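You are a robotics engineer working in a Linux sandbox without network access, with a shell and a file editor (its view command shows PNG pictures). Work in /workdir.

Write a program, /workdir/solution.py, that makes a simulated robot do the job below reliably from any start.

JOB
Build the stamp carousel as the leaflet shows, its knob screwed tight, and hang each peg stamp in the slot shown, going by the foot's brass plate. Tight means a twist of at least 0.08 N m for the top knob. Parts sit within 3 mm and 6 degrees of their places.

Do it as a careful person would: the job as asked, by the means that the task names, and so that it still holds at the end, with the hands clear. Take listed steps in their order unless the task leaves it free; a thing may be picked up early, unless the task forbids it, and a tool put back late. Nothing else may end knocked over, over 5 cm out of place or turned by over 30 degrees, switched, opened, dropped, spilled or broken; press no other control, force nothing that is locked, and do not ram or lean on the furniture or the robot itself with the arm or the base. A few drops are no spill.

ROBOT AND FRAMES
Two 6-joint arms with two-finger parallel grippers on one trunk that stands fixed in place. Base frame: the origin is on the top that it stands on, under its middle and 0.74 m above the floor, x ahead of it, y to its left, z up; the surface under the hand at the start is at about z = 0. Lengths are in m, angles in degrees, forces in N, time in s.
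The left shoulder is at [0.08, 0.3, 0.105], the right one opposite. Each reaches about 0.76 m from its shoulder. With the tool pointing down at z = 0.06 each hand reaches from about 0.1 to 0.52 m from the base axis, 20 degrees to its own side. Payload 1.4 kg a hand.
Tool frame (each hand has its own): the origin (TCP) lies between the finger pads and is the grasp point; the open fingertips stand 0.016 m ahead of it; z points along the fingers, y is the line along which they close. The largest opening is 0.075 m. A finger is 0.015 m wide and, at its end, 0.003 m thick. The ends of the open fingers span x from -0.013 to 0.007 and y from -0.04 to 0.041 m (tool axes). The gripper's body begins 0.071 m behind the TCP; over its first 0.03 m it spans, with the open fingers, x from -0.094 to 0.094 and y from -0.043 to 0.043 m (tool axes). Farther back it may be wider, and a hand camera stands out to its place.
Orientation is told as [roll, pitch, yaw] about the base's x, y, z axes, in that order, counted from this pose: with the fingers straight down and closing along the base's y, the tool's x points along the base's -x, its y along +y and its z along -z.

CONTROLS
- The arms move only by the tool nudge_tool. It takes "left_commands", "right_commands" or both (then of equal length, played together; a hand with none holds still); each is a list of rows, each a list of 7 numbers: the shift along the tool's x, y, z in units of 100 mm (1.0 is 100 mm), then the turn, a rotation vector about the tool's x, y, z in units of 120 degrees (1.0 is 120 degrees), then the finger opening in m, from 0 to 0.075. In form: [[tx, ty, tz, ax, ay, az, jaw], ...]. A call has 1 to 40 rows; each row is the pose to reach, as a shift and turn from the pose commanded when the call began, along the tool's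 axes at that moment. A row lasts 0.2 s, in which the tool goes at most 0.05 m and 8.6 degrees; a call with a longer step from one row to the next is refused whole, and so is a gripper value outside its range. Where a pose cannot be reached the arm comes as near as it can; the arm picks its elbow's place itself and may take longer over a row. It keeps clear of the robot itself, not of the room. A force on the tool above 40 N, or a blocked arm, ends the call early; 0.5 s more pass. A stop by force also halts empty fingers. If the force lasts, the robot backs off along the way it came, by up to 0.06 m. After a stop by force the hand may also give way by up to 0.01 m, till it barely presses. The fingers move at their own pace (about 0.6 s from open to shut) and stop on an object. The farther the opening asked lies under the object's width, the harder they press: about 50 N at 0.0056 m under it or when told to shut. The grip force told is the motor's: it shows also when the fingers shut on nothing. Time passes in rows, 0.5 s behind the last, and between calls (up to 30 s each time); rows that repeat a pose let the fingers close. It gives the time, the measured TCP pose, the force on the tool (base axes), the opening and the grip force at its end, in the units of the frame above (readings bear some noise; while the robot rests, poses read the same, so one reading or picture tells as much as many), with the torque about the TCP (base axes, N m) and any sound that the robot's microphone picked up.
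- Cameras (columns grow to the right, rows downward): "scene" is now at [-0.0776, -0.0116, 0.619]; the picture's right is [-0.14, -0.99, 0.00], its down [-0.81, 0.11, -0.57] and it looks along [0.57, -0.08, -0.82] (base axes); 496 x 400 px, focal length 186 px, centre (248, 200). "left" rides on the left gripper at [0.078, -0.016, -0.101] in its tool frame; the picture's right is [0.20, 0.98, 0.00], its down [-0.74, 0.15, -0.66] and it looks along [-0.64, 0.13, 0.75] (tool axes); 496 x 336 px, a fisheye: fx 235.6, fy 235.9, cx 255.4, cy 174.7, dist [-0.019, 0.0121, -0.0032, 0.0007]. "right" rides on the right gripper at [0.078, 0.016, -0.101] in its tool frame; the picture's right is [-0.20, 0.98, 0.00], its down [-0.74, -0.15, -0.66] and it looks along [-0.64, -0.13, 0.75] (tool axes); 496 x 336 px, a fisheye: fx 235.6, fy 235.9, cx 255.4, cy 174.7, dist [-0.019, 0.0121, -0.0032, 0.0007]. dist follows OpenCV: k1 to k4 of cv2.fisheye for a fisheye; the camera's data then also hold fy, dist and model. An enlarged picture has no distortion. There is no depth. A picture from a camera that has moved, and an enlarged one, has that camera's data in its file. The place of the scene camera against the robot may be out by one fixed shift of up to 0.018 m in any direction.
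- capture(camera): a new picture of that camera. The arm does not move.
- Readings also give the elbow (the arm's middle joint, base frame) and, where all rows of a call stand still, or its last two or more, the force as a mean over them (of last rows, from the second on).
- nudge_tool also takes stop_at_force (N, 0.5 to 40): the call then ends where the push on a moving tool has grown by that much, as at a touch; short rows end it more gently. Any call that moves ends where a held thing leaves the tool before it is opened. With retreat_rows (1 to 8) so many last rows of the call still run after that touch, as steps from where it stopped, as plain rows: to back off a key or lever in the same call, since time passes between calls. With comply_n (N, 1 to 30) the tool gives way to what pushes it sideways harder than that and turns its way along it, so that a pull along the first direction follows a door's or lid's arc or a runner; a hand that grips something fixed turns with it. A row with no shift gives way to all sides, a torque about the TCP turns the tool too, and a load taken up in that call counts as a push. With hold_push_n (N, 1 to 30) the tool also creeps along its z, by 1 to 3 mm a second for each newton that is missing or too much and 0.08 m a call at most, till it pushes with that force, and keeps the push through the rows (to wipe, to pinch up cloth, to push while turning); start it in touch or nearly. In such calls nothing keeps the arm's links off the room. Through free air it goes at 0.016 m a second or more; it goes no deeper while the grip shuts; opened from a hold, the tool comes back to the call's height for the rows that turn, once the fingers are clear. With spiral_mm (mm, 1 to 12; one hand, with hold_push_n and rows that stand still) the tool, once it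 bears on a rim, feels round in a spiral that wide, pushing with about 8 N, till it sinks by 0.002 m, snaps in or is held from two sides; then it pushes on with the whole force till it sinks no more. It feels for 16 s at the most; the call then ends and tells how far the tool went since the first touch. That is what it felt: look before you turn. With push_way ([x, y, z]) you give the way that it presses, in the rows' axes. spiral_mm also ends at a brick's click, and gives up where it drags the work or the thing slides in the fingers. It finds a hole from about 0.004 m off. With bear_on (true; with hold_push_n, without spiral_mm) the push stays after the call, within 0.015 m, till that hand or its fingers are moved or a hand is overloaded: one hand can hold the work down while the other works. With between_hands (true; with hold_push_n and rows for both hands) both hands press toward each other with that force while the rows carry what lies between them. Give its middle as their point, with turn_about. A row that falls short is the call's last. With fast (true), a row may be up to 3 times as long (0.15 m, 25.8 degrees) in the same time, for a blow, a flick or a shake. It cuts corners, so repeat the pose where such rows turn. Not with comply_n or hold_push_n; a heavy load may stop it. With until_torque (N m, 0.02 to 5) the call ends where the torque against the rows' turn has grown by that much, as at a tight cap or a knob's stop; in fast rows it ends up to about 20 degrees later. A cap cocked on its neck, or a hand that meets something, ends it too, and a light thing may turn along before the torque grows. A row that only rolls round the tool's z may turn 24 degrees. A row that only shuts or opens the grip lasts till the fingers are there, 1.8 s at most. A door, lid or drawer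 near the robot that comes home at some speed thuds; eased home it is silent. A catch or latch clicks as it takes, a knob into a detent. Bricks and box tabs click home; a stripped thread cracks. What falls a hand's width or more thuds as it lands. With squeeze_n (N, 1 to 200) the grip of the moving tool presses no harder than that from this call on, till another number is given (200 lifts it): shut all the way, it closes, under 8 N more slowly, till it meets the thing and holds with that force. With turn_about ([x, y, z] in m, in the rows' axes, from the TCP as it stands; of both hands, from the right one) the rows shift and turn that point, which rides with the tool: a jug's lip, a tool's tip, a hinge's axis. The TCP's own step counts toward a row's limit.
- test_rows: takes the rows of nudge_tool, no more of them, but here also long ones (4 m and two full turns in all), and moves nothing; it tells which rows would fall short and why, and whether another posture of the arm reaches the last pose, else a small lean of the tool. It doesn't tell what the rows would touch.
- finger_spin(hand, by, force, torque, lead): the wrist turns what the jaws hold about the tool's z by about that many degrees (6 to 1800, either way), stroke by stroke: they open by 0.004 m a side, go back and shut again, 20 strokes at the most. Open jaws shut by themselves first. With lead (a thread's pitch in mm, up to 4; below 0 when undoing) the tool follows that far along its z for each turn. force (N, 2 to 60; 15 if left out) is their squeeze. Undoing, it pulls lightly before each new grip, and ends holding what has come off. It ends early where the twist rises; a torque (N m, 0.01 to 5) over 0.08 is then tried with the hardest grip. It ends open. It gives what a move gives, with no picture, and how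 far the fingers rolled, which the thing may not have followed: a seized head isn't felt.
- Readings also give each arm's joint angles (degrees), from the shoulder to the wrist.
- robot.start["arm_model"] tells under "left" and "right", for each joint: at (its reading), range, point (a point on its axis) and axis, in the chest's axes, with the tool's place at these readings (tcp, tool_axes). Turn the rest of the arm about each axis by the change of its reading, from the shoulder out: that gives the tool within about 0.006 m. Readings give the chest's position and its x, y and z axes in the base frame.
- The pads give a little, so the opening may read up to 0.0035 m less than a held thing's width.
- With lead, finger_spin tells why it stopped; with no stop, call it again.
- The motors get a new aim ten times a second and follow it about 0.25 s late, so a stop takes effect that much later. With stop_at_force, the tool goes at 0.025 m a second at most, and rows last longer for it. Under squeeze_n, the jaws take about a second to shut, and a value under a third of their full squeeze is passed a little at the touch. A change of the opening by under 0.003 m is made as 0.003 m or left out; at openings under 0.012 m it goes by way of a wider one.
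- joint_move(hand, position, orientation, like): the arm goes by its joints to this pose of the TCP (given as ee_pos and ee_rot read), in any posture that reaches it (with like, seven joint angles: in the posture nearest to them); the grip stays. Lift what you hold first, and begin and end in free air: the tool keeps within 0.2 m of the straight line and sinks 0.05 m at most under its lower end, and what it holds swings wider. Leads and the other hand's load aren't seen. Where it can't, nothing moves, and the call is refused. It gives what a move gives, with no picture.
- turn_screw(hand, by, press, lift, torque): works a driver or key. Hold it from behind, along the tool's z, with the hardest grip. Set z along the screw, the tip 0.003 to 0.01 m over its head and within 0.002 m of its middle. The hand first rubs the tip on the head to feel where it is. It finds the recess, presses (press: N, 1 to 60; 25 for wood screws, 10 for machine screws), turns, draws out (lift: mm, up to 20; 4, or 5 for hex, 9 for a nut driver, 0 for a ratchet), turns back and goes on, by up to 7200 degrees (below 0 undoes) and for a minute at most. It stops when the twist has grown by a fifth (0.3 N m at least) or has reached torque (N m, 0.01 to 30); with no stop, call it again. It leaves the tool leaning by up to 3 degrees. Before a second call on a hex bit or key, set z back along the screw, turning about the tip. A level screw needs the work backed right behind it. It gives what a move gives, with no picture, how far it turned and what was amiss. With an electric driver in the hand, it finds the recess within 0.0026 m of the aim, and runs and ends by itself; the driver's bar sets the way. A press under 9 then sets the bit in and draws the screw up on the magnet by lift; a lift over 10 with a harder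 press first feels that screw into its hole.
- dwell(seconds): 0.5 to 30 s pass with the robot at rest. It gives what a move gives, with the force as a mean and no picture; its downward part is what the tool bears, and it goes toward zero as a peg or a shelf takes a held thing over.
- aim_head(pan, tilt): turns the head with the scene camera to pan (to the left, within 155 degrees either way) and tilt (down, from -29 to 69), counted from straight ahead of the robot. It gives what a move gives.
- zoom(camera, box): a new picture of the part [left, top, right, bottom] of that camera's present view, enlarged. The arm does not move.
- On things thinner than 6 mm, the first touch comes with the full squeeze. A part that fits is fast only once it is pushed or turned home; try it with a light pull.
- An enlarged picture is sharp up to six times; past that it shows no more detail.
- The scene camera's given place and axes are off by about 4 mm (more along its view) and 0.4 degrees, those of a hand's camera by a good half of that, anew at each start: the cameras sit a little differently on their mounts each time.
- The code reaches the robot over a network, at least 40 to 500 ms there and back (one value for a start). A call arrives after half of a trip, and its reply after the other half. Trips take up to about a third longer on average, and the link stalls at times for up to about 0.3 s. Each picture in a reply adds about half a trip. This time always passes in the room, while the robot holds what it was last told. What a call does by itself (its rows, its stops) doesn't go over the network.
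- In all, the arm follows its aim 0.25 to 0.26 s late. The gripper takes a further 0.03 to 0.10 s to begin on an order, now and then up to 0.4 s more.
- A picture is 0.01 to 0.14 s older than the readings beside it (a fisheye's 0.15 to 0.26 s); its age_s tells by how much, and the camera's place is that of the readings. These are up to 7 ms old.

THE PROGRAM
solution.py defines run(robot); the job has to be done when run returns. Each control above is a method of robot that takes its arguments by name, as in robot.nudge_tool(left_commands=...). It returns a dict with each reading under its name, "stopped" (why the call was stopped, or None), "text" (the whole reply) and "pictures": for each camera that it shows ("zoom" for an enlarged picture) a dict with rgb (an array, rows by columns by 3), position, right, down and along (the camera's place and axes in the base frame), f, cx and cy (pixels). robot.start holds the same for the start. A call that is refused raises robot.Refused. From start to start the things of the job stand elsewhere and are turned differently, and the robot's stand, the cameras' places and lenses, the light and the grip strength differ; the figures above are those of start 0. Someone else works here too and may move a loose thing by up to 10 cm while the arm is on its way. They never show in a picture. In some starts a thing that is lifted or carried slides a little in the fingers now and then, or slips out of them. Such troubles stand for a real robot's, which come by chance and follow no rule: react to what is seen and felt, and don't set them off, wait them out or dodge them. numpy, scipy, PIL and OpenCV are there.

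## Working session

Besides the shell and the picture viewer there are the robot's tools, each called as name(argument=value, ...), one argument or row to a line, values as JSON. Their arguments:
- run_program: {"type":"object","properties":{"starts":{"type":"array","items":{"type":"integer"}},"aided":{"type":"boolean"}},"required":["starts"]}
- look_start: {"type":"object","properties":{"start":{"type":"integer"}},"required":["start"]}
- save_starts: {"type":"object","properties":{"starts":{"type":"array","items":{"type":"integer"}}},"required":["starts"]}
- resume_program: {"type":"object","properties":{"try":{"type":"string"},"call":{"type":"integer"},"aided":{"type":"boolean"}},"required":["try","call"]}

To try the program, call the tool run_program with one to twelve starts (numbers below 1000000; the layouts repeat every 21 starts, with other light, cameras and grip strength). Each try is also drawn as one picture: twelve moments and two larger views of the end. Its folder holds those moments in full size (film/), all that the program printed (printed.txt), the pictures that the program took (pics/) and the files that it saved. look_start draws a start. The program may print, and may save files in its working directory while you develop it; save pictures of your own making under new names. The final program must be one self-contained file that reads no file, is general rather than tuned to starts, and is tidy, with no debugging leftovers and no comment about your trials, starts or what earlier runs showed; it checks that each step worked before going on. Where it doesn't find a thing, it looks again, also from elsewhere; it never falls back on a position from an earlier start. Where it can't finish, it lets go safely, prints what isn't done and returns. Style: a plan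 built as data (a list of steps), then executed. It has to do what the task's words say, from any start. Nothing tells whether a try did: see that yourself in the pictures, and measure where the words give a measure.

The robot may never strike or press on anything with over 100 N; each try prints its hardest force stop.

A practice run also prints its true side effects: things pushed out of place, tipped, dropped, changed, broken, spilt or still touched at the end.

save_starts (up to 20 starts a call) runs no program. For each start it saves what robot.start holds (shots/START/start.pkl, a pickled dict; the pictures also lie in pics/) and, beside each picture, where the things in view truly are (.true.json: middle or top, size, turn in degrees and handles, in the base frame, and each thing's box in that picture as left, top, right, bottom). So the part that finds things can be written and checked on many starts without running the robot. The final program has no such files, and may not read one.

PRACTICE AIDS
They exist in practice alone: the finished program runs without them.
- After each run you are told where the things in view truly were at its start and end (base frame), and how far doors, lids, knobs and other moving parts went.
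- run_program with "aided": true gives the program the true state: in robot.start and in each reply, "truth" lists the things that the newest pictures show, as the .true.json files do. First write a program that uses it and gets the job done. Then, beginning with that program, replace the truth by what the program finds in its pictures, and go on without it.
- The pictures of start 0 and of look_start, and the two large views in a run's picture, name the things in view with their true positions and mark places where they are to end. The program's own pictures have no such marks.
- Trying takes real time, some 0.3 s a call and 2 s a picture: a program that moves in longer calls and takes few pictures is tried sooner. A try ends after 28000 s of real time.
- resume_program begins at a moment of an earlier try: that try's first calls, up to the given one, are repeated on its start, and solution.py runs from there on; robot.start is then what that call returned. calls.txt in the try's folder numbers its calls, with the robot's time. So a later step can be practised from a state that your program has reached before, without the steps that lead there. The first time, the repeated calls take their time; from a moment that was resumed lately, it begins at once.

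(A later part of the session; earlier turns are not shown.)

```bash
cd /workdir && ls && wc -l src/*.py && cat exp21.py && cat build.py && cat ov.sh lg.sh
```

```text
T1.pkl
a.txt
b.txt
build.py
c.txt
cal.pkl
d.txt
dev.py
devlib.py
e1.py
e2.py
e3.py
e4.py
ed.py
exp1.py
exp10.py
exp11.py
exp12.py
exp13.py
exp14.py
exp15.py
exp16.py
exp17.py
exp18.py
exp19.py
exp2.py
exp20.py
exp21.py
exp3.py
exp4.py
exp5.py
exp6.py
exp7.py
exp8.py
exp9.py
g.py
k0.pkl
k1.pkl
kin.py
kin0.py
kin_lib.py
knobset.pkl
lg.sh
lib.py
mont.py
o.png
o1.txt
o2.png
o2.txt
ov.sh
p37.py
p38.py
p39.py
p40.py
p41.py
p42.py
p43.py
p44.py
p45.py
p46.py
p47.py
p48.py
p49.py
pics
plate.pkl
pts.pkl
ready.txt
rows.pkl
runs
sc.pkl
sc1.pkl
sc2.pkl
shots
show.py
slips.py
solution.py
src
src_028
src_030
src_032
src_036
src_037
src_039
src_040
src_042
src_045
src_old1
src_old2
src_pre
start0
sup.pkl
t1.py
t10.py
t100.py
t101.py
t102.py
t103.py
t104.py
t105.py
t106.py
t11.py
t12.py
t13.py
t14.py
t15.py
t16.py
t17.py
t18.py
t19.py
t2.py
t20.py
t21.py
t22.py
t23.py
t24.py
t25.py
t26.py
t27.py
t28.py
t29.py
t3.py
t30.py
t31.py
t32.py
t33.py
t34.py
t35.py
t36.py
t37.py
t38.py
t39.py
t4.py
t40.py
t41.py
t42.py
t43.py
t44.py
t45.py
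t46.py
t47.py
t48.py
t49.py
t5.py
t50.py
t51.py
t52.py
t53.py
t54.py
t55.py
t56.py
t57.py
t58.py
t59.py
t6.py
t60.py
t61.py
t62.py
t63.py
t64.py
t65.py
t66.py
t67.py
t68.py
t69.py
t7.py
t70.py
t71.py
t72.py
t73.py
t74.py
t75.py
t8.py
t80.py
t81.py
t82.py
t83.py
t84.py
t85.py
t86.py
t87.py
t88.py
t89.py
t9.py
t90.py
t91.py
t92.py
t93.py
t94.py
t95.py
t96.py
t97.py
t98.py
t99.py
v.png
vlib.py
vlib2.py
   129 src/a_geom.py
   135 src/b_shapes.py
   198 src/c_view.py
    80 src/d_match.py
   204 src/e_belief.py
   142 src/f_arm.py
   256 src/g_world.py
   163 src/h_find.py
   210 src/i_space.py
   316 src/j_grips.py
   144 src/k_moves.py
   159 src/l_look.py
   357 src/m_work.py
   283 src/n_plan.py
  2776 total
RAD,ANG=72,200
def run(robot):
    robot=Logged(robot)
    try:
        k=restore(robot,'045_start114',323); w=k.world; job=PLAN[5][0]; part=w.parts['swheel']
        k.fetch(job,part); a=part.parent; w.bound_for={part:job.seat(w,part)}; job.part=part
        here=w.pose(part); to=w.pose(w.foot).p+RAD*MM*level(ANG*DEG)+0.165*UP
        _,turn=k.grip_for(part,job.seat(w,part)); g=k.goal(part,w.foot,Pose(0.165*UP),turn).shifted(RAD*MM*level(ANG*DEG))
        k.travel(a,g); k.set_jaw(a,0.05) if 0 else None
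        w.lose(part); k.set_jaw(a,0.045); w.call('dwell',seconds=1.5); a.way_back=[a.pose.shifted(HOVER*UP)]
        k.persist('recover',k.recover); k.complete(PLAN[5]); k.persist('clearing the hands',k.wind_up); print(job.done)
    except Exception: note(tb()); _print('CRASH')
    finally: robot.save()
import sys,glob
src=[open(f).read().strip('\n') for f in sorted(glob.glob('/workdir/src/*.py'))]
extra=[open(f).read() for f in sys.argv[1:]]
open('/workdir/solution.py','w').write('\n\n\n'.join(src+extra)+'\n')
#!/bin/bash
# ov.sh run-prefix: overview of troubles
for d in runs/$1_start*; do echo "== $d $(grep -c DONE $d/dev.txt) done, $(tail -n 400 $d/dev.txt | grep -o '^[0-9]* ' | tail -1) calls"; grep 'FAILED\|PRINT\|^find.*@\|CRASH\|Error' $d/dev.txt | grep -v 'is built' | cut -c1-${2:-170}; done
#!/bin/bash
# lg.sh run from to
awk -v a=$2 -v b=$3 '/^[0-9]+ /{n=$1} n>=a && n<=b' runs/$1/dev.txt | sed 's/ T=\[[^]]*\]//; s/  */ /g; s/\[ /[/g' | cut -c1-${4:-210}
```

```bash
cd /workdir; cat dev.py
```

```text
# ======== dev helpers
import pickle, time, os, traceback
class Logged:
    def __init__(s, robot):
        s.robot=robot; s.start=robot.start; s.Refused=robot.Refused; s.log=[]; s.n=0
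    def __getattr__(s, name):
        f=getattr(s.robot,name)
        def g(**kw):
            t=time.time(); s.n+=1
            r=f(**kw)
            k={a:b for a,b in r.items() if a not in('pictures',)}
            k['pictures']={c:{a:b for a,b in p.items() if a!='rgb'} for c,p in r.get('pictures',{}).items()}
            s.log.append((name,kw,k,time.time()-t))
            return r
        return g
    def save(s): pickle.dump(s.log,open('log.pkl','wb'))
OFFLINE=os.path.basename(os.getcwd())=='workdir'; SNAP=True
_LOG=open('/dev/null' if OFFLINE else 'dev.txt','w')
def note(*a): print(*a,file=_LOG,flush=True)
np.set_printoptions(precision=1,suppress=True,linewidth=200)
_U=np.repeat([1e3,57.3],3)
def _overlay(w,s):
    view=s.view; im=(255*(view.rgb[:,:,::-1]/255.)**0.7).astype('u1'); x=w.belief.x
    for o in outlines(view,w.camera(s.camera,view,x)[0],{k:b[:2] for k,b in w.bodies(s.camera,x).items()}):
        if o.piece.material=='robot' or o.piece.kind=='rim': continue
        for p in o.uv[o.free]: cv2.circle(im,tuple(np.round(p*8).astype(int)),5,(0,255,0),-1,cv2.LINE_AA,3)
    return im
_measure=World.measure; _fit=World.fit
def _ff(w,*a,**k):
    r=_fit(w,*a,**k)
    if getattr(w,'_grab',False): w.tallies=r[2]; w._grab=False
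    return r
World.fit=_ff
def _m(w,s,*a,**k):
    w._grab=True
    if k.get('aligned') or OFFLINE: return _measure(w,s,*a,**k)
    os.makedirs('m',exist_ok=True); n=w.robot.n
    if SNAP: st=state_of(w); st['P']=st['P']; st['camera']=s.camera; st['names']=a[0] if a else None; pickle.dump(st,open(f'm/{n:04d}.pkl','wb'))
    before=w.frames(w.belief.x); v=_measure(w,s,*a,**k); after=w.frames(w.belief.x)
    cv2.imwrite(f'm/{n:04d}.jpg',_overlay(w,s))
    t=f'{n} see {s.camera} {"zoom" if s.view.dist is None else "full"} n={sum(x.found for x in w.tallies.values()):.0f} low='+','.join(f'{k}:{x.share:.2f}/{x.count:.0f}'+'!'*(v.get(k)==False) for k,x in w.tallies.items() if x.share<0.65 and x.count>6)
    for a in w.arms.values():
        if a.name==s.camera: t+=f' dtool={before[a][0].twist_to(after[a][0])*_U}'
    for p in w.parts.values():
        if p.known and isinstance(p.parent,Arm) and w.foot.known:
            L=w.local(p); F=w.pose(w.foot).inverse()@w.pose(p); sp=w.tallies.get(p.name,Tally()); sp=sp.share,sp.count
            t+=f' held {p.name} {sp[0]:.2f}/{sp[1]:.0f} off={w.belief.x[w.belief.at[p.name]]*_U} onfoot={F.p*1e3} lean={F.axis[:2]*57.3}'+(f' yaw={azimuth(F.R[:,0])/DEG:.1f}' if p.keyed else '')
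    note(t); return v
World.measure=_m
_play=Mover.play
def _r(m,arm,aims,**k):
    def log(stopped):
        r=[e for e in m.world.robot.log[-2:] if e[0]=='nudge_tool'][-1][2]
        note(f"{m.world.robot.n} move {arm.name} {len(aims)} t={r['clock']} at={arm.pose.p*1e3} miss={arm.reading.twist_to(aims[-1])*_U} w={arm.opening*1e3:.1f} F={r[arm.name+'_wrist_force']} T={r[arm.name+'_torque']}",r['stopped'] or '',r.get('sound') or r.get('sounds') or [l for l in r['text'].split('\n') if 'sound' in l or 'hear' in l] or '')
    try: r=_play(m,arm,aims,**k)
    except Trouble: log(None); raise
    log(r); return r
Mover.play=_r
_print=print
def print(*a,**k):
    if 'file' not in k and not OFFLINE: note('PRINT',*a)
    _print(*a,**k)
_take=Worker.take
def _t(k,part,pick):
    note('=====',part.name,pick.grip.arm.name,'tilt %.0f spin %.0f cost %.1f/%.1f'%(pick.grip.tilt/DEG*np.sign(pick.grip.on_part.axis[0]),pick.spin/DEG,pick.cost,pick.crowding),'at',k.world.pose(part).p*1e3,'out',pick.way_out*1e3); return _take(k,part,pick)
Worker.take=_t
_find=Finder.find
_tried=Finder.tried
def _b(f,part,pose,**k):
    r=_tried(f,part,pose,**k); f.__dict__.setdefault('scores',{}); f.scores[part.name]=max(f.scores.get(part.name,0),r[0]); return r
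def _f(f,parts,least):
    parts=list(parts); f.scores={}; r=_find(f,parts,least); w=f.world
    note('find',f.sighting.camera,'zoom'*(f.sighting.view.dist is None),' '.join(f"{p.name}:{f.scores.get(p.name,0):.2f}"+(f'@{w.pose(p).p*1e3}{w.pose(p).axis}' if p.known and p.last_place is not None else '') for p in parts)); return r
Finder.find=_f; Finder.tried=_b
_do=Builder.persist
def _d(k,name,action,*args):
    t=time.time(); c=time.process_time(); n=k.world.robot.n; _do(k,name,action,*args); w=k.world
    job=args[0] if args and isinstance(args[0],Job) else None
    use='calls %d real %.0f cpu %.0f'%(w.robot.n-n,time.time()-t,time.process_time()-c)
    if job and job.done:
        L=w.local(job.part); home=job.seat(w,job.part).home; v=Pose(job.part.pivot*UP); d=(home@v).inverse()@L@v
        W=w.parts['swheel' if w.parts['swheel'].mounted else 'lwheel']
        note('DONE',job.name,'off',d.p*1e3,rotvec(d.R)/DEG,'wheel',rotvec(w.local(W).R)/DEG if W.mounted else '',use)
    else: note('FAILED' if job else 'END',name,use)
    checkpoint(k,name)
Builder.persist=_d
_glide=Mover.glide
PLAN=make_plan()
def _pp(p): return p.p,p.R
def state_of(w,worker=None):
    return dict(x=w.belief.x.copy(),P=w.belief.P.astype('f8' if worker else 'f4'),white=w.white,fence=w.fence,clutter=w.clutter,n=w.robot.n,
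        views={k:dict(v.__dict__,rgb=None,stated=(v.stated.p,v.stated.R)) for k,v in w.full_view.items()},
        parts={k:(p.parent.name if p.parent else None,(p.rest.p,p.rest.R) if p.rest is not None else None) for k,p in w.parts.items()},
        extra={k:{a:b for a,b in p.__dict__.items() if isinstance(b,(bool,int,float,str)) or a=='last_place'} for k,p in w.parts.items()},
        readings={k:(a.reading.p,a.reading.R,a.joints,a.opening) for k,a in w.arms.items()},
        commands={k:(_pp(a.command),a.droop.copy(),[_pp(p) for p in a.way_back]) for k,a in w.arms.items()},
        jobs={j.name:j.part.name for s in PLAN for j in s if j.part},done={j.name:j.done for s in PLAN for j in s},
        arms={k:(a.lag,a.base_angle,a.mount.p,a.mount.R,a.jaw) for k,a in w.arms.items()})
def set_state(w,st,wk=None):
    w.belief.x,w.belief.P,w.white,w.fence=st['x'].copy(),st['P'].astype(float),st['white'],st['fence']
    w.clutter=st.get('clutter',[])
    for k,d in st['views'].items(): v=View.__new__(View); v.__dict__=dict(d,stated=Pose(*d['stated'])); w.full_view[k]=v
    for k,(par,rest) in st['parts'].items():
        p=w.parts[k]; p.parent=w.arms.get(par) or w.parts.get(par); p.rest=rest and Pose(*rest); p.__dict__.update(st.get('extra',{}).get(k,{}))
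    for k,(lag,b,p,R,j) in st['arms'].items():
        a=w.arms[k]; a.lag,a.base_angle,a.mount,a.jaw=lag,b,Pose(p,R),j
        if 'readings' in st: r=st['readings'][k]; a.reading,a.joints,a.opening=Pose(r[0],r[1]),r[2],r[3]
        a.mishaps=[]; a.held_width=a.opening
        if 'commands' in st: c=st['commands'][k]; a.command,a.droop,a.way_back=Pose(*c[0]),c[1].copy(),[Pose(*p) for p in c[2]]
    for s in PLAN:
        for j in s: j.part=w.parts.get(st.get('jobs',{}).get(j.name)); j.done=st.get('done',{}).get(j.name,bool(j.part and j.part.mounted)); j.looks=0
def checkpoint(worker,label):
    w=worker.world; w.call('dwell',seconds=0.5)
    pickle.dump(state_of(w,worker),open(f'ck{w.robot.n}.pkl','wb')); note('CHECKPOINT',w.robot.n,label); w.robot.save()
def restore(robot,run,n):
    f=f'/workdir/runs/{run}/ck{n}.pkl'; st=pickle.load(open(f if os.path.exists(f) else f'/workdir/runs/{run}/m/{n:04d}.pkl','rb')); first=robot.start
    robot.start=pickle.load(open(f'/workdir/runs/{run}/start.pkl','rb')); pickle.dump(robot.start,open('start.pkl','wb'))
    open('first.txt','w').write(str(n)); w=World(robot); robot.n=n; wk=Builder(w); set_state(w,st,wk)
    return wk
def begin(robot):
    pickle.dump(dict(robot.start),open('start.pkl','wb')); return Builder(World(robot))
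START=int(os.getcwd().split('start')[-1]) if 'start' in os.path.basename(os.getcwd()) else -1
def tb(): return 'CRASH '+'\n'.join(l[:150] for l in traceback.format_exc().split('\n') if not set(l.strip())<=set('~^'))
def run(robot):
    robot=Logged(robot)
    try: begin(robot).build(PLAN)
    except Exception: note(tb()); _print('CRASH')
    finally: robot.save()
def go_on(k):
    jobs=[j for s in PLAN for j in s]
    for step in PLAN+[jobs]:
        if not all(j.done for j in step) or step is jobs:
            if not k.complete(step): break
    k.persist('clearing the hands',k.wind_up); print([j.name for j in jobs if not j.done])
_rank=Finder.ranking
def _rk(f,part,earlier=()):
    r=_rank(f,part,earlier)
    if part.strayed and r: note('  rank',part.name,' '.join(f'{s:.2f}@{p(part.middle*UP)*1e3}{p.axis}' for s,p in r[:3]))
    return r
Finder.ranking=_rk
```

resume_program(
  try="045_start114",
  call=323,
)

```text
start 114: the program ran to its end; ended at 506 s after 9 calls; force stops 0; side effects: none; picture: runs/047_start114/film.png
truly, at the start (base frame, m): carousel foot middle [0.356, 0.018, 0.073], turned -83.0 degrees; brass collar middle [0.43, 0.275, 0.004], turned 162.0 degrees; spindle sleeve middle [0.487, 0.062, 0.018], turned -152.0 degrees; large slotted wheel middle [0.41, -0.208, 0.009], turned -87.0 degrees; spindle sleeve middle [0.424, 0.167, 0.018], turned -180.0 degrees; small slotted wheel middle [0.162, -0.046, 0.009], turned -95.0 degrees; brass collar middle [0.48, 0.174, 0.004], turned -178.0 degrees; large red peg stamp middle [0.212, 0.082, 0.027], turned -160.0 degrees; large orange peg stamp middle [0.372, 0.237, 0.027], turned 169.0 degrees; large yellow peg stamp middle [0.183, 0.301, 0.027], turned 166.0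 degrees; large green peg stamp middle [0.373, 0.123, 0.027], turned -170.0 degrees; large teal peg stamp middle [0.26, 0.082, 0.027], turned -174.0 degrees; large blue peg stamp middle [0.233, 0.145, 0.027], turned -168.0 degrees; large purple peg stamp middle [0.29, 0.138, 0.027], turned 172.0 degrees; large pink peg stamp middle [0.263, 0.194, 0.027], turned 172.0 degrees; small white peg stamp middle [0.272, -0.158, 0.024], turned -165.0 degrees
truly, at the end (base frame, m): carousel foot middle [0.356, 0.018, 0.073], turned -83.0 degrees; brass collar middle [0.43, 0.275, 0.004], turned 162.0 degrees; spindle sleeve middle [0.356, 0.018, 0.038], turned 171.0 degrees; large slotted wheel middle [0.356, 0.019, 0.065], turned -81.0 degrees; spindle sleeve middle [0.355, 0.018, 0.092], turned 156.0 degrees; small slotted wheel middle [0.255, -0.03, 0.047], turned -85.0 degrees; brass collar middle [0.356, 0.019, 0.016], turned -142.0 degrees; large red peg stamp middle [0.3, -0.016, 0.052], turned 162.0 degrees; large orange peg stamp middle [0.34, -0.045, 0.052], turned 95.0 degrees; large yellow peg stamp middle [0.389, -0.037, 0.053], turned 87.0 degrees; large green peg stamp middle [0.419, 0.003, 0.053], turned -83.0 degrees; large teal peg stamp middle [0.412, 0.052, 0.053], turned -133.0 degrees; large blue peg stamp middle [0.372, 0.082, 0.053], turned 138.0 degrees; large purple peg stamp middle [0.322, 0.074, 0.052], turned 145.0 degrees; large pink peg stamp middle [0.293, 0.035, 0.052], turned -172.0 degrees; small white peg stamp middle [0.272, -0.158, 0.024], turned -165.0 degrees
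CRASH
```

```bash
cd /workdir && cat runs/047_start114/dev.txt | cut -c1-220 | tail -40
```

```text
===== swheel left tilt 28 spin 210 cost 0.7/0.0 at [164.2 -46.7   0. ] out [0. 0. 0.]
324 move left 17 t=494.4 at=[162.8 -41.8  79.5] miss=[-1.1 -0.2 -2.6  0.4  0.1 -0.3] w=38.6 F=[0.4, 0.6, 0.7] T=[0.01, 0.04, -0.01]  
325 see left full n=301 low= dtool=[-0.6  1.4 -2.5  0.6 -0.3 -0.3]
326 move left 7 t=496.7 at=[162.4 -40.7  40.9] miss=[-1.4 -1.4 -0.6 -0.2  0.2 -0. ] w=38.6 F=[0.0, 0.3, 0.1] T=[-0.01, 0.04, 0.0]  
327 see left zoom n=217 low= dtool=[ 1.4  0.5 -1.7  0.3 -0.1 -0. ]
328 move left 4 t=498.2 at=[161.8 -41.5  24.1] miss=[-0.3 -0.2 -0.1  0.  -0.  -0. ] w=38.6 F=[-1.7, 0.4, 0.4] T=[0.0, 0.01, -0.04]  
329 move left 3 t=500.0 at=[161.5 -41.7  24.4] miss=[ 0.2  0.  -0.1  0.  -0.   0.1] w=22.6 F=[0.4, -0.2, -0.1] T=[0.03, 0.0, 0.01]  
330 move left 6 t=501.7 at=[161.2 -42.7  64.1] miss=[ 0.   0.7  1.1 -0.1  0.   0. ] w=22.6 F=[0.3, 0.9, -1.4] T=[-0.02, -0.03, -0.01]  
332 move left 10 t=503.9 at=[285.1  -3.5 188.9] miss=[ 0.2  1.3  1.8  0.2 -0.   0.1] w=0.0 F=[1.1, -1.8, 1.2] T=[-0.02, 0.01, -0.04] stopped in row 9 (left hand): the held thing left the tool; the commanded pose is now t
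CRASH Traceback (most recent call last):
  File "solution.py", line 2949, in run
    k.travel(a,g); k.set_jaw(a,0.05) if 0 else None
  File "solution.py", line 1960, in travel
    self.follow(arm, legs, free=True)
  File "solution.py", line 1914, in follow
    stopped = self.play(arm, aims[first:first + 40])
  File "solution.py", line 2852, in _r
    try: r=_play(m,arm,aims,**k)
  File "solution.py", line 1888, in play
    raise Trouble(f'{part.name} has slipped out of the fingers')
<run_path>.Trouble: swheel has slipped out of the fingers
```

```bash
cd /workdir && cat src/n_plan.py
```

```text
# ---------------------------------------------------------------- the plan

# The ways of fitting a part: its kind of seat, the skill that fits it, and the skill that finishes and confirms it.
THREADING = SpindleSeat, Worker.thread, Worker.confirm_threaded
HANGING = SlotSeat, Worker.hang, Worker.confirm_hung
SCREWING = StudSeat, Worker.start_knob, Worker.tighten


class Job:
    """Any one of these parts is to go to a seat."""

    def __init__(self, name, choices, way, *place):
        self.name, self.choices, self.place = name, choices, place
        self.seat_kind, self.fit, self.finish = way
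        self.part, self.looks, self.misses, self.done = None, 0, 0, False

    def seat(self, world, part):
        return self.seat_kind(world, part, *self.place)


def make_plan():
    """The leaflet's steps in their order. The jobs within one step may go in any order."""
    collars, sleeves = ('collar1', 'collar2'), ('sleeve1', 'sleeve2')
    return [
        [Job('the lower collar', collars, THREADING, 12 * MM)],
        [Job('the lower sleeve', sleeves, THREADING, 20 * MM)],
        [Job('the large wheel', ['lwheel'], THREADING, 56 * MM)],
        [Job(f'the large {colour} stamp', [colour], HANGING, 'lwheel', slot) for slot, colour in enumerate(LARGE)],
        [Job('the upper sleeve', sleeves, THREADING, 74 * MM)],
        [Job('the small wheel', ['swheel'], THREADING, 110 * MM)],
        [Job(f'the small {colour} stamp', [colour], HANGING, 'swheel', slot) for slot, colour in enumerate(SMALL)],
        [Job('the upper collar', collars, THREADING, 128 * MM)],
        [Job('the knob', ['knob'], SCREWING, 136 * MM)],
    ]


class Builder(Worker):
    """Carries out the plan."""
    ATTEMPTS = 12

    def part_for(self, job):
        """The job's part: the one on its seat or in a hand, else the one on the table that is nearest to the foot."""
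        if job.part and job.part.mounted and job.part.known:
            return job.part
        parts = [part for part in map(self.world.parts.get, job.choices) if part.known and not part.mounted]
        if not parts or not self.world.foot.known:
            raise Trouble('a part is not found')
        return min(parts, key=lambda part: (not part.held, self.from_foot(part)))

    def from_foot(self, part):
        return norm(self.world.pose(part).p - self.world.pose(self.world.foot).p)

    def in_order(self, jobs):
        """The jobs that are not done, one by one: next is that whose part is nearest to the foot, of those whose seat is free."""
        def rank(job):
            try:
                part = self.part_for(job)
            except Trouble:
                return 2, 0
            return bool(job.seat(self.world, part).blockers()), self.from_foot(part)

        waiting = [job for job in jobs if not job.done]
        while waiting:
            yield waiting.pop(waiting.index(min(waiting, key=rank)))

    def spare_seats(self, part):
        """Places on the table for a part, each with its arm. It stays the way up that it is; a lying one is laid across."""
        world, pose = self.world, self.world.pose(part)
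        slope = -pose.axis @ part.parent.pose.axis if part.held else pose.axis[2]
        rest = Pose() if slope > 0.7 else on_its_side(part) if slope > -0.75 else on_its_head(part)
        for arm in [part.parent] if part.held else sorted(self.arms, key=lambda arm: norm(arm.shoulder - pose.p)):
            for place in spare_places(world, part, arm):
                for across in vec(80, -80)[:1 + (abs(rest.axis[2]) < 0.5)] * DEG:
                    yield arm, TableSeat(Space(world, [part]), Pose(place, rot_z(azimuth(place - arm.shoulder) + across)) @ rest)

    def move_to_spare(self, part):
        """Moves a part, or puts a held one down, to a roomy place. Tells whether there was a way to."""
        if part.loose:
            self.examine(part)
        for arm, seat in list(self.spare_seats(part)):
            if not part.held:
                pick = choose_pick(self.world, part, seat, [arm])
                if not pick:
                    continue
                self.take(part, pick)
            choice = choose_turn(seat, [self.grip_on(part)])
            if choice:
                self.put_down(part, seat, *choice)
                return True
        return False

    def set_aside(self, part):
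        """Gets a part out of the way. Where the fingers find no room round it, the carousel or a neighbour makes way."""
        if not self.move_to_spare(part):
            covered = self.world.parts['lwheel'].mounted and not part.perched and self.from_foot(part) < 0.125
            if part.loose and not (covered and self.push_carousel(part)):
                for neighbour in Space(self.world, [part]).neighbours([self.world.pose(part)], skin_points(part), 0.03):
                    if self.move_to_spare(neighbour):
                        break
            raise Trouble(f'there is no way to set {part.name} aside')

    def clear_away(self, but=None):
        """Sets aside what is in a hand or has fallen onto a disc."""
        for part in sorted(self.world.parts.values(), key=lambda part: not part.held):
            if part is not but and (part.held or part.perched):
                self.set_aside(part)

    def make_room(self, plan):
        """Goes through the plan in thought, and sets aside the parts that the growing carousel would shut in."""
        world, shut_in = self.world, []
        self.clear_away()
        with world.supposing():
            for job in (job for step in plan for job in self.in_order(step)):
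                part = self.part_for(job)
                seat = job.seat(world, part)
                if world.parts['lwheel'].mounted and self.from_foot(part) < 0.18:
                    pick = choose_pick(world, part, seat, self.arms)
                    if not pick or pick.crowding > 8:
                        shut_in.append(part)
                world.put(part, seat.parent, seat.home, np.zeros(6))
        for part in shut_in:
            self.set_aside(part)

    def pick_for(self, job, part):
        """The easiest way to take a part for its seat. Either end of a toppled collar or sleeve may become the upper one."""
        world, seat, pose = self.world, job.seat(self.world, part), self.world.pose(part)
        if upright(pose):
            return choose_pick(world, part, seat, self.arms)
        picks = {}
        for way_up in [pose, pose @ on_its_head(part)][:1 + part.reversible]:
            world.lay(part, way_up, 2, 3)
            picks[way_up] = choose_pick(world, part, OtherHand(world, part, seat), self.arms)
        way_up = min(picks, key=lambda way_up: picks[way_up].cost if picks[way_up] else np.inf)
        world.lay(part, way_up, 2, 3)
        return picks[way_up]

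    def fetch(self, job, part):
        """Frees the job's seat and takes its part."""
        world = self.world
        while job.seat(world, part).blockers():
            self.set_aside(job.seat(world, part).blockers()[0])
        if part.name == 'lwheel':
            self.square_hole(part)
        self.examine(part)
        pick = self.pick_for(job, part)
        if not pick:
            self.set_aside(part)
            raise Trouble(f'{part.name} was hard to reach')
        self.take(part, pick)

    def grip_for(self, part, seat):
        """The grip and turn in which a held part goes to its seat, or None. One held across changes hands first, as a rule."""
        grip = self.grip_on(part)
        choice = choose_turn(seat, [grip]) if grip.from_above or part.kind == 'collar' and grip.tilt < 80 * DEG else None
        if not choice and not grip.from_above and self.pass_over(part, seat):
            choice = choose_turn(seat, [self.grip_on(part)])
        return choice

    def mount(self, job, part):
        """Brings the job's part to its seat. Returns the arm that did it."""
        if part.held and job.misses >= 2:
            self.set_aside(part)
            part.last_place = self.world.pose(part).p
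        if not part.held:
            job.misses = 0
            self.fetch(job, part)
        seat = job.seat(self.world, part)
        choice = not seat.blockers() and self.grip_for(part, seat)
        if not choice:
            self.set_aside(part)
            raise Trouble(f'{part.name} needs another grip')
        job.part, job.looks, job.misses = part, 0, job.misses + 1
        self.world.bound_for = {part: seat}
        job.fit(self, part, seat, *choice)
        return choice[0].arm

    def revisit(self, job, part):
        """Brings a hand over a part that is on its seat. Returns that arm."""
        seat = job.seat(self.world, part)
        grip, turn = self.grip_at(part, seat)
        self.hover(grip.arm, grip.tool(seat.over, turn), grip.ajar)
        return grip.arm

    def note_landing(self, part, seat):
        """Counts a fallen part as mounted if it has landed on its seat, or in its slot."""
        place = self.world.pose(seat.parent).inverse() @ self.world.pose(part)
        nearest = min(seat.landings(part), key=lambda landing: norm(landing.p - place.p))
        if upright(place) and norm(nearest.p - place.p) < 4 * MM and nearest.p[2] < seat.home.p[2] + 1 * MM:
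            self.world.put(part, seat.parent, nearest, (1.5, 1.5, 1, 1.5, 1.5, 3 * part.keyed), part.middle)

    def attempt(self, job):
        """Fits the job's part and makes sure of it. A part that went home by feel, and that two looks do not refute, counts."""
        world, part = self.world, self.part_for(job)
        self.clear_away(but=part)
        if part.perched and part is job.part:
            self.note_landing(part, job.seat(world, part))
        arm = self.revisit(job, part) if part.mounted else self.mount(job, part)
        seat = job.seat(world, part)
        seen, job.looks = job.finish(self, part, seat, arm), job.looks + 1
        if seen is False:
            if not part.keyed:
                self.seek_fallen(part)
            raise Trouble(f'{part.name} is not seen on its seat')
        if seen is None and job.looks < 2:
            raise Trouble(f'{part.name} needs a second look')
        job.done = True

    def seek_fallen(self, part):
        """Looks on the table for a part that was not seen on its seat. If it is not there, the seat has to be looked at again."""
        place = part.parent, self.world.local(part), HUNG, part.pivot
        self.world.lose(part)
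        try:
            self.recover()
        finally:
            if not part.known:
                self.world.put(part, *place)

    def recover(self):
        """Brings the hands into free air and apart, and looks for missing parts."""
        for arm in self.arms:
            self.back_out(arm)
        if self.world.unknown():
            self.survey()
        elif not any(map(self.parked, self.arms)):
            self.park_both()

    def persist(self, name, action, *arguments):
        """Tries an action till it works or the attempts are used up, shunning the poses at which it went wrong."""
        self.steady = set()
        for arm in self.arms:
            arm.target, arm.mishaps = None, []
        for attempt in range(self.ATTEMPTS):
            try:
                if attempt:
                    self.recover()
                return action(*arguments)
            except Trouble as trouble:
                print(f'{name}: {trouble}')
                for arm in self.arms:
                    arm.target, arm.mishaps = None, arm.mishaps + [arm.target] * bool(arm.target)

    def inspect(self, jobs):
        """Looks at the carousel from the head, and reopens the jobs whose stamps seem to have left their seats."""
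        world = self.world
        self.park_both()
        seen = world.measure(world.zoom('scene', world.pose(world.foot)(SPINDLE_TOP / 2 * UP), 0.22))
        for job in jobs:
            if job.done and job.seat_kind is SlotSeat:
                job.done = seen.get(job.part.name) is not False and self.off_seat(job.part, job.seat(world, job.part)) < 2.5 * MM

    def complete(self, jobs):
        """Works through the jobs, inspects them and mends what is amiss. Tells whether all are done."""
        for job in self.in_order(jobs):
            self.persist(job.name, self.attempt, job)
        if len(jobs) > 1:
            self.persist('the inspection', self.inspect, jobs)
            for job in self.in_order(jobs):
                self.persist(job.name, self.attempt, job)
        return all(job.done for job in jobs)

    def wind_up(self):
        self.recover()
        try:
            self.clear_away()
        finally:
            self.park_both()

    def build(self, plan):
        jobs = [job for step in plan for job in step]
        self.persist('finding the parts', self.get_ready)
        self.persist('making room', self.make_room, plan)
        for step in plan + [jobs]:
            if not self.complete(step):
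                break
        self.persist('clearing the hands', self.wind_up)
        for part in filter(None, map(self.load, self.arms)):
            self.persist('letting go', self.let_down, part)
        undone = [job.name for job in jobs if not job.done]
        print('Not done: ' + ', '.join(undone) if undone else 'The carousel is built.')


def run(robot):
    Builder(World(robot)).build(make_plan())
```

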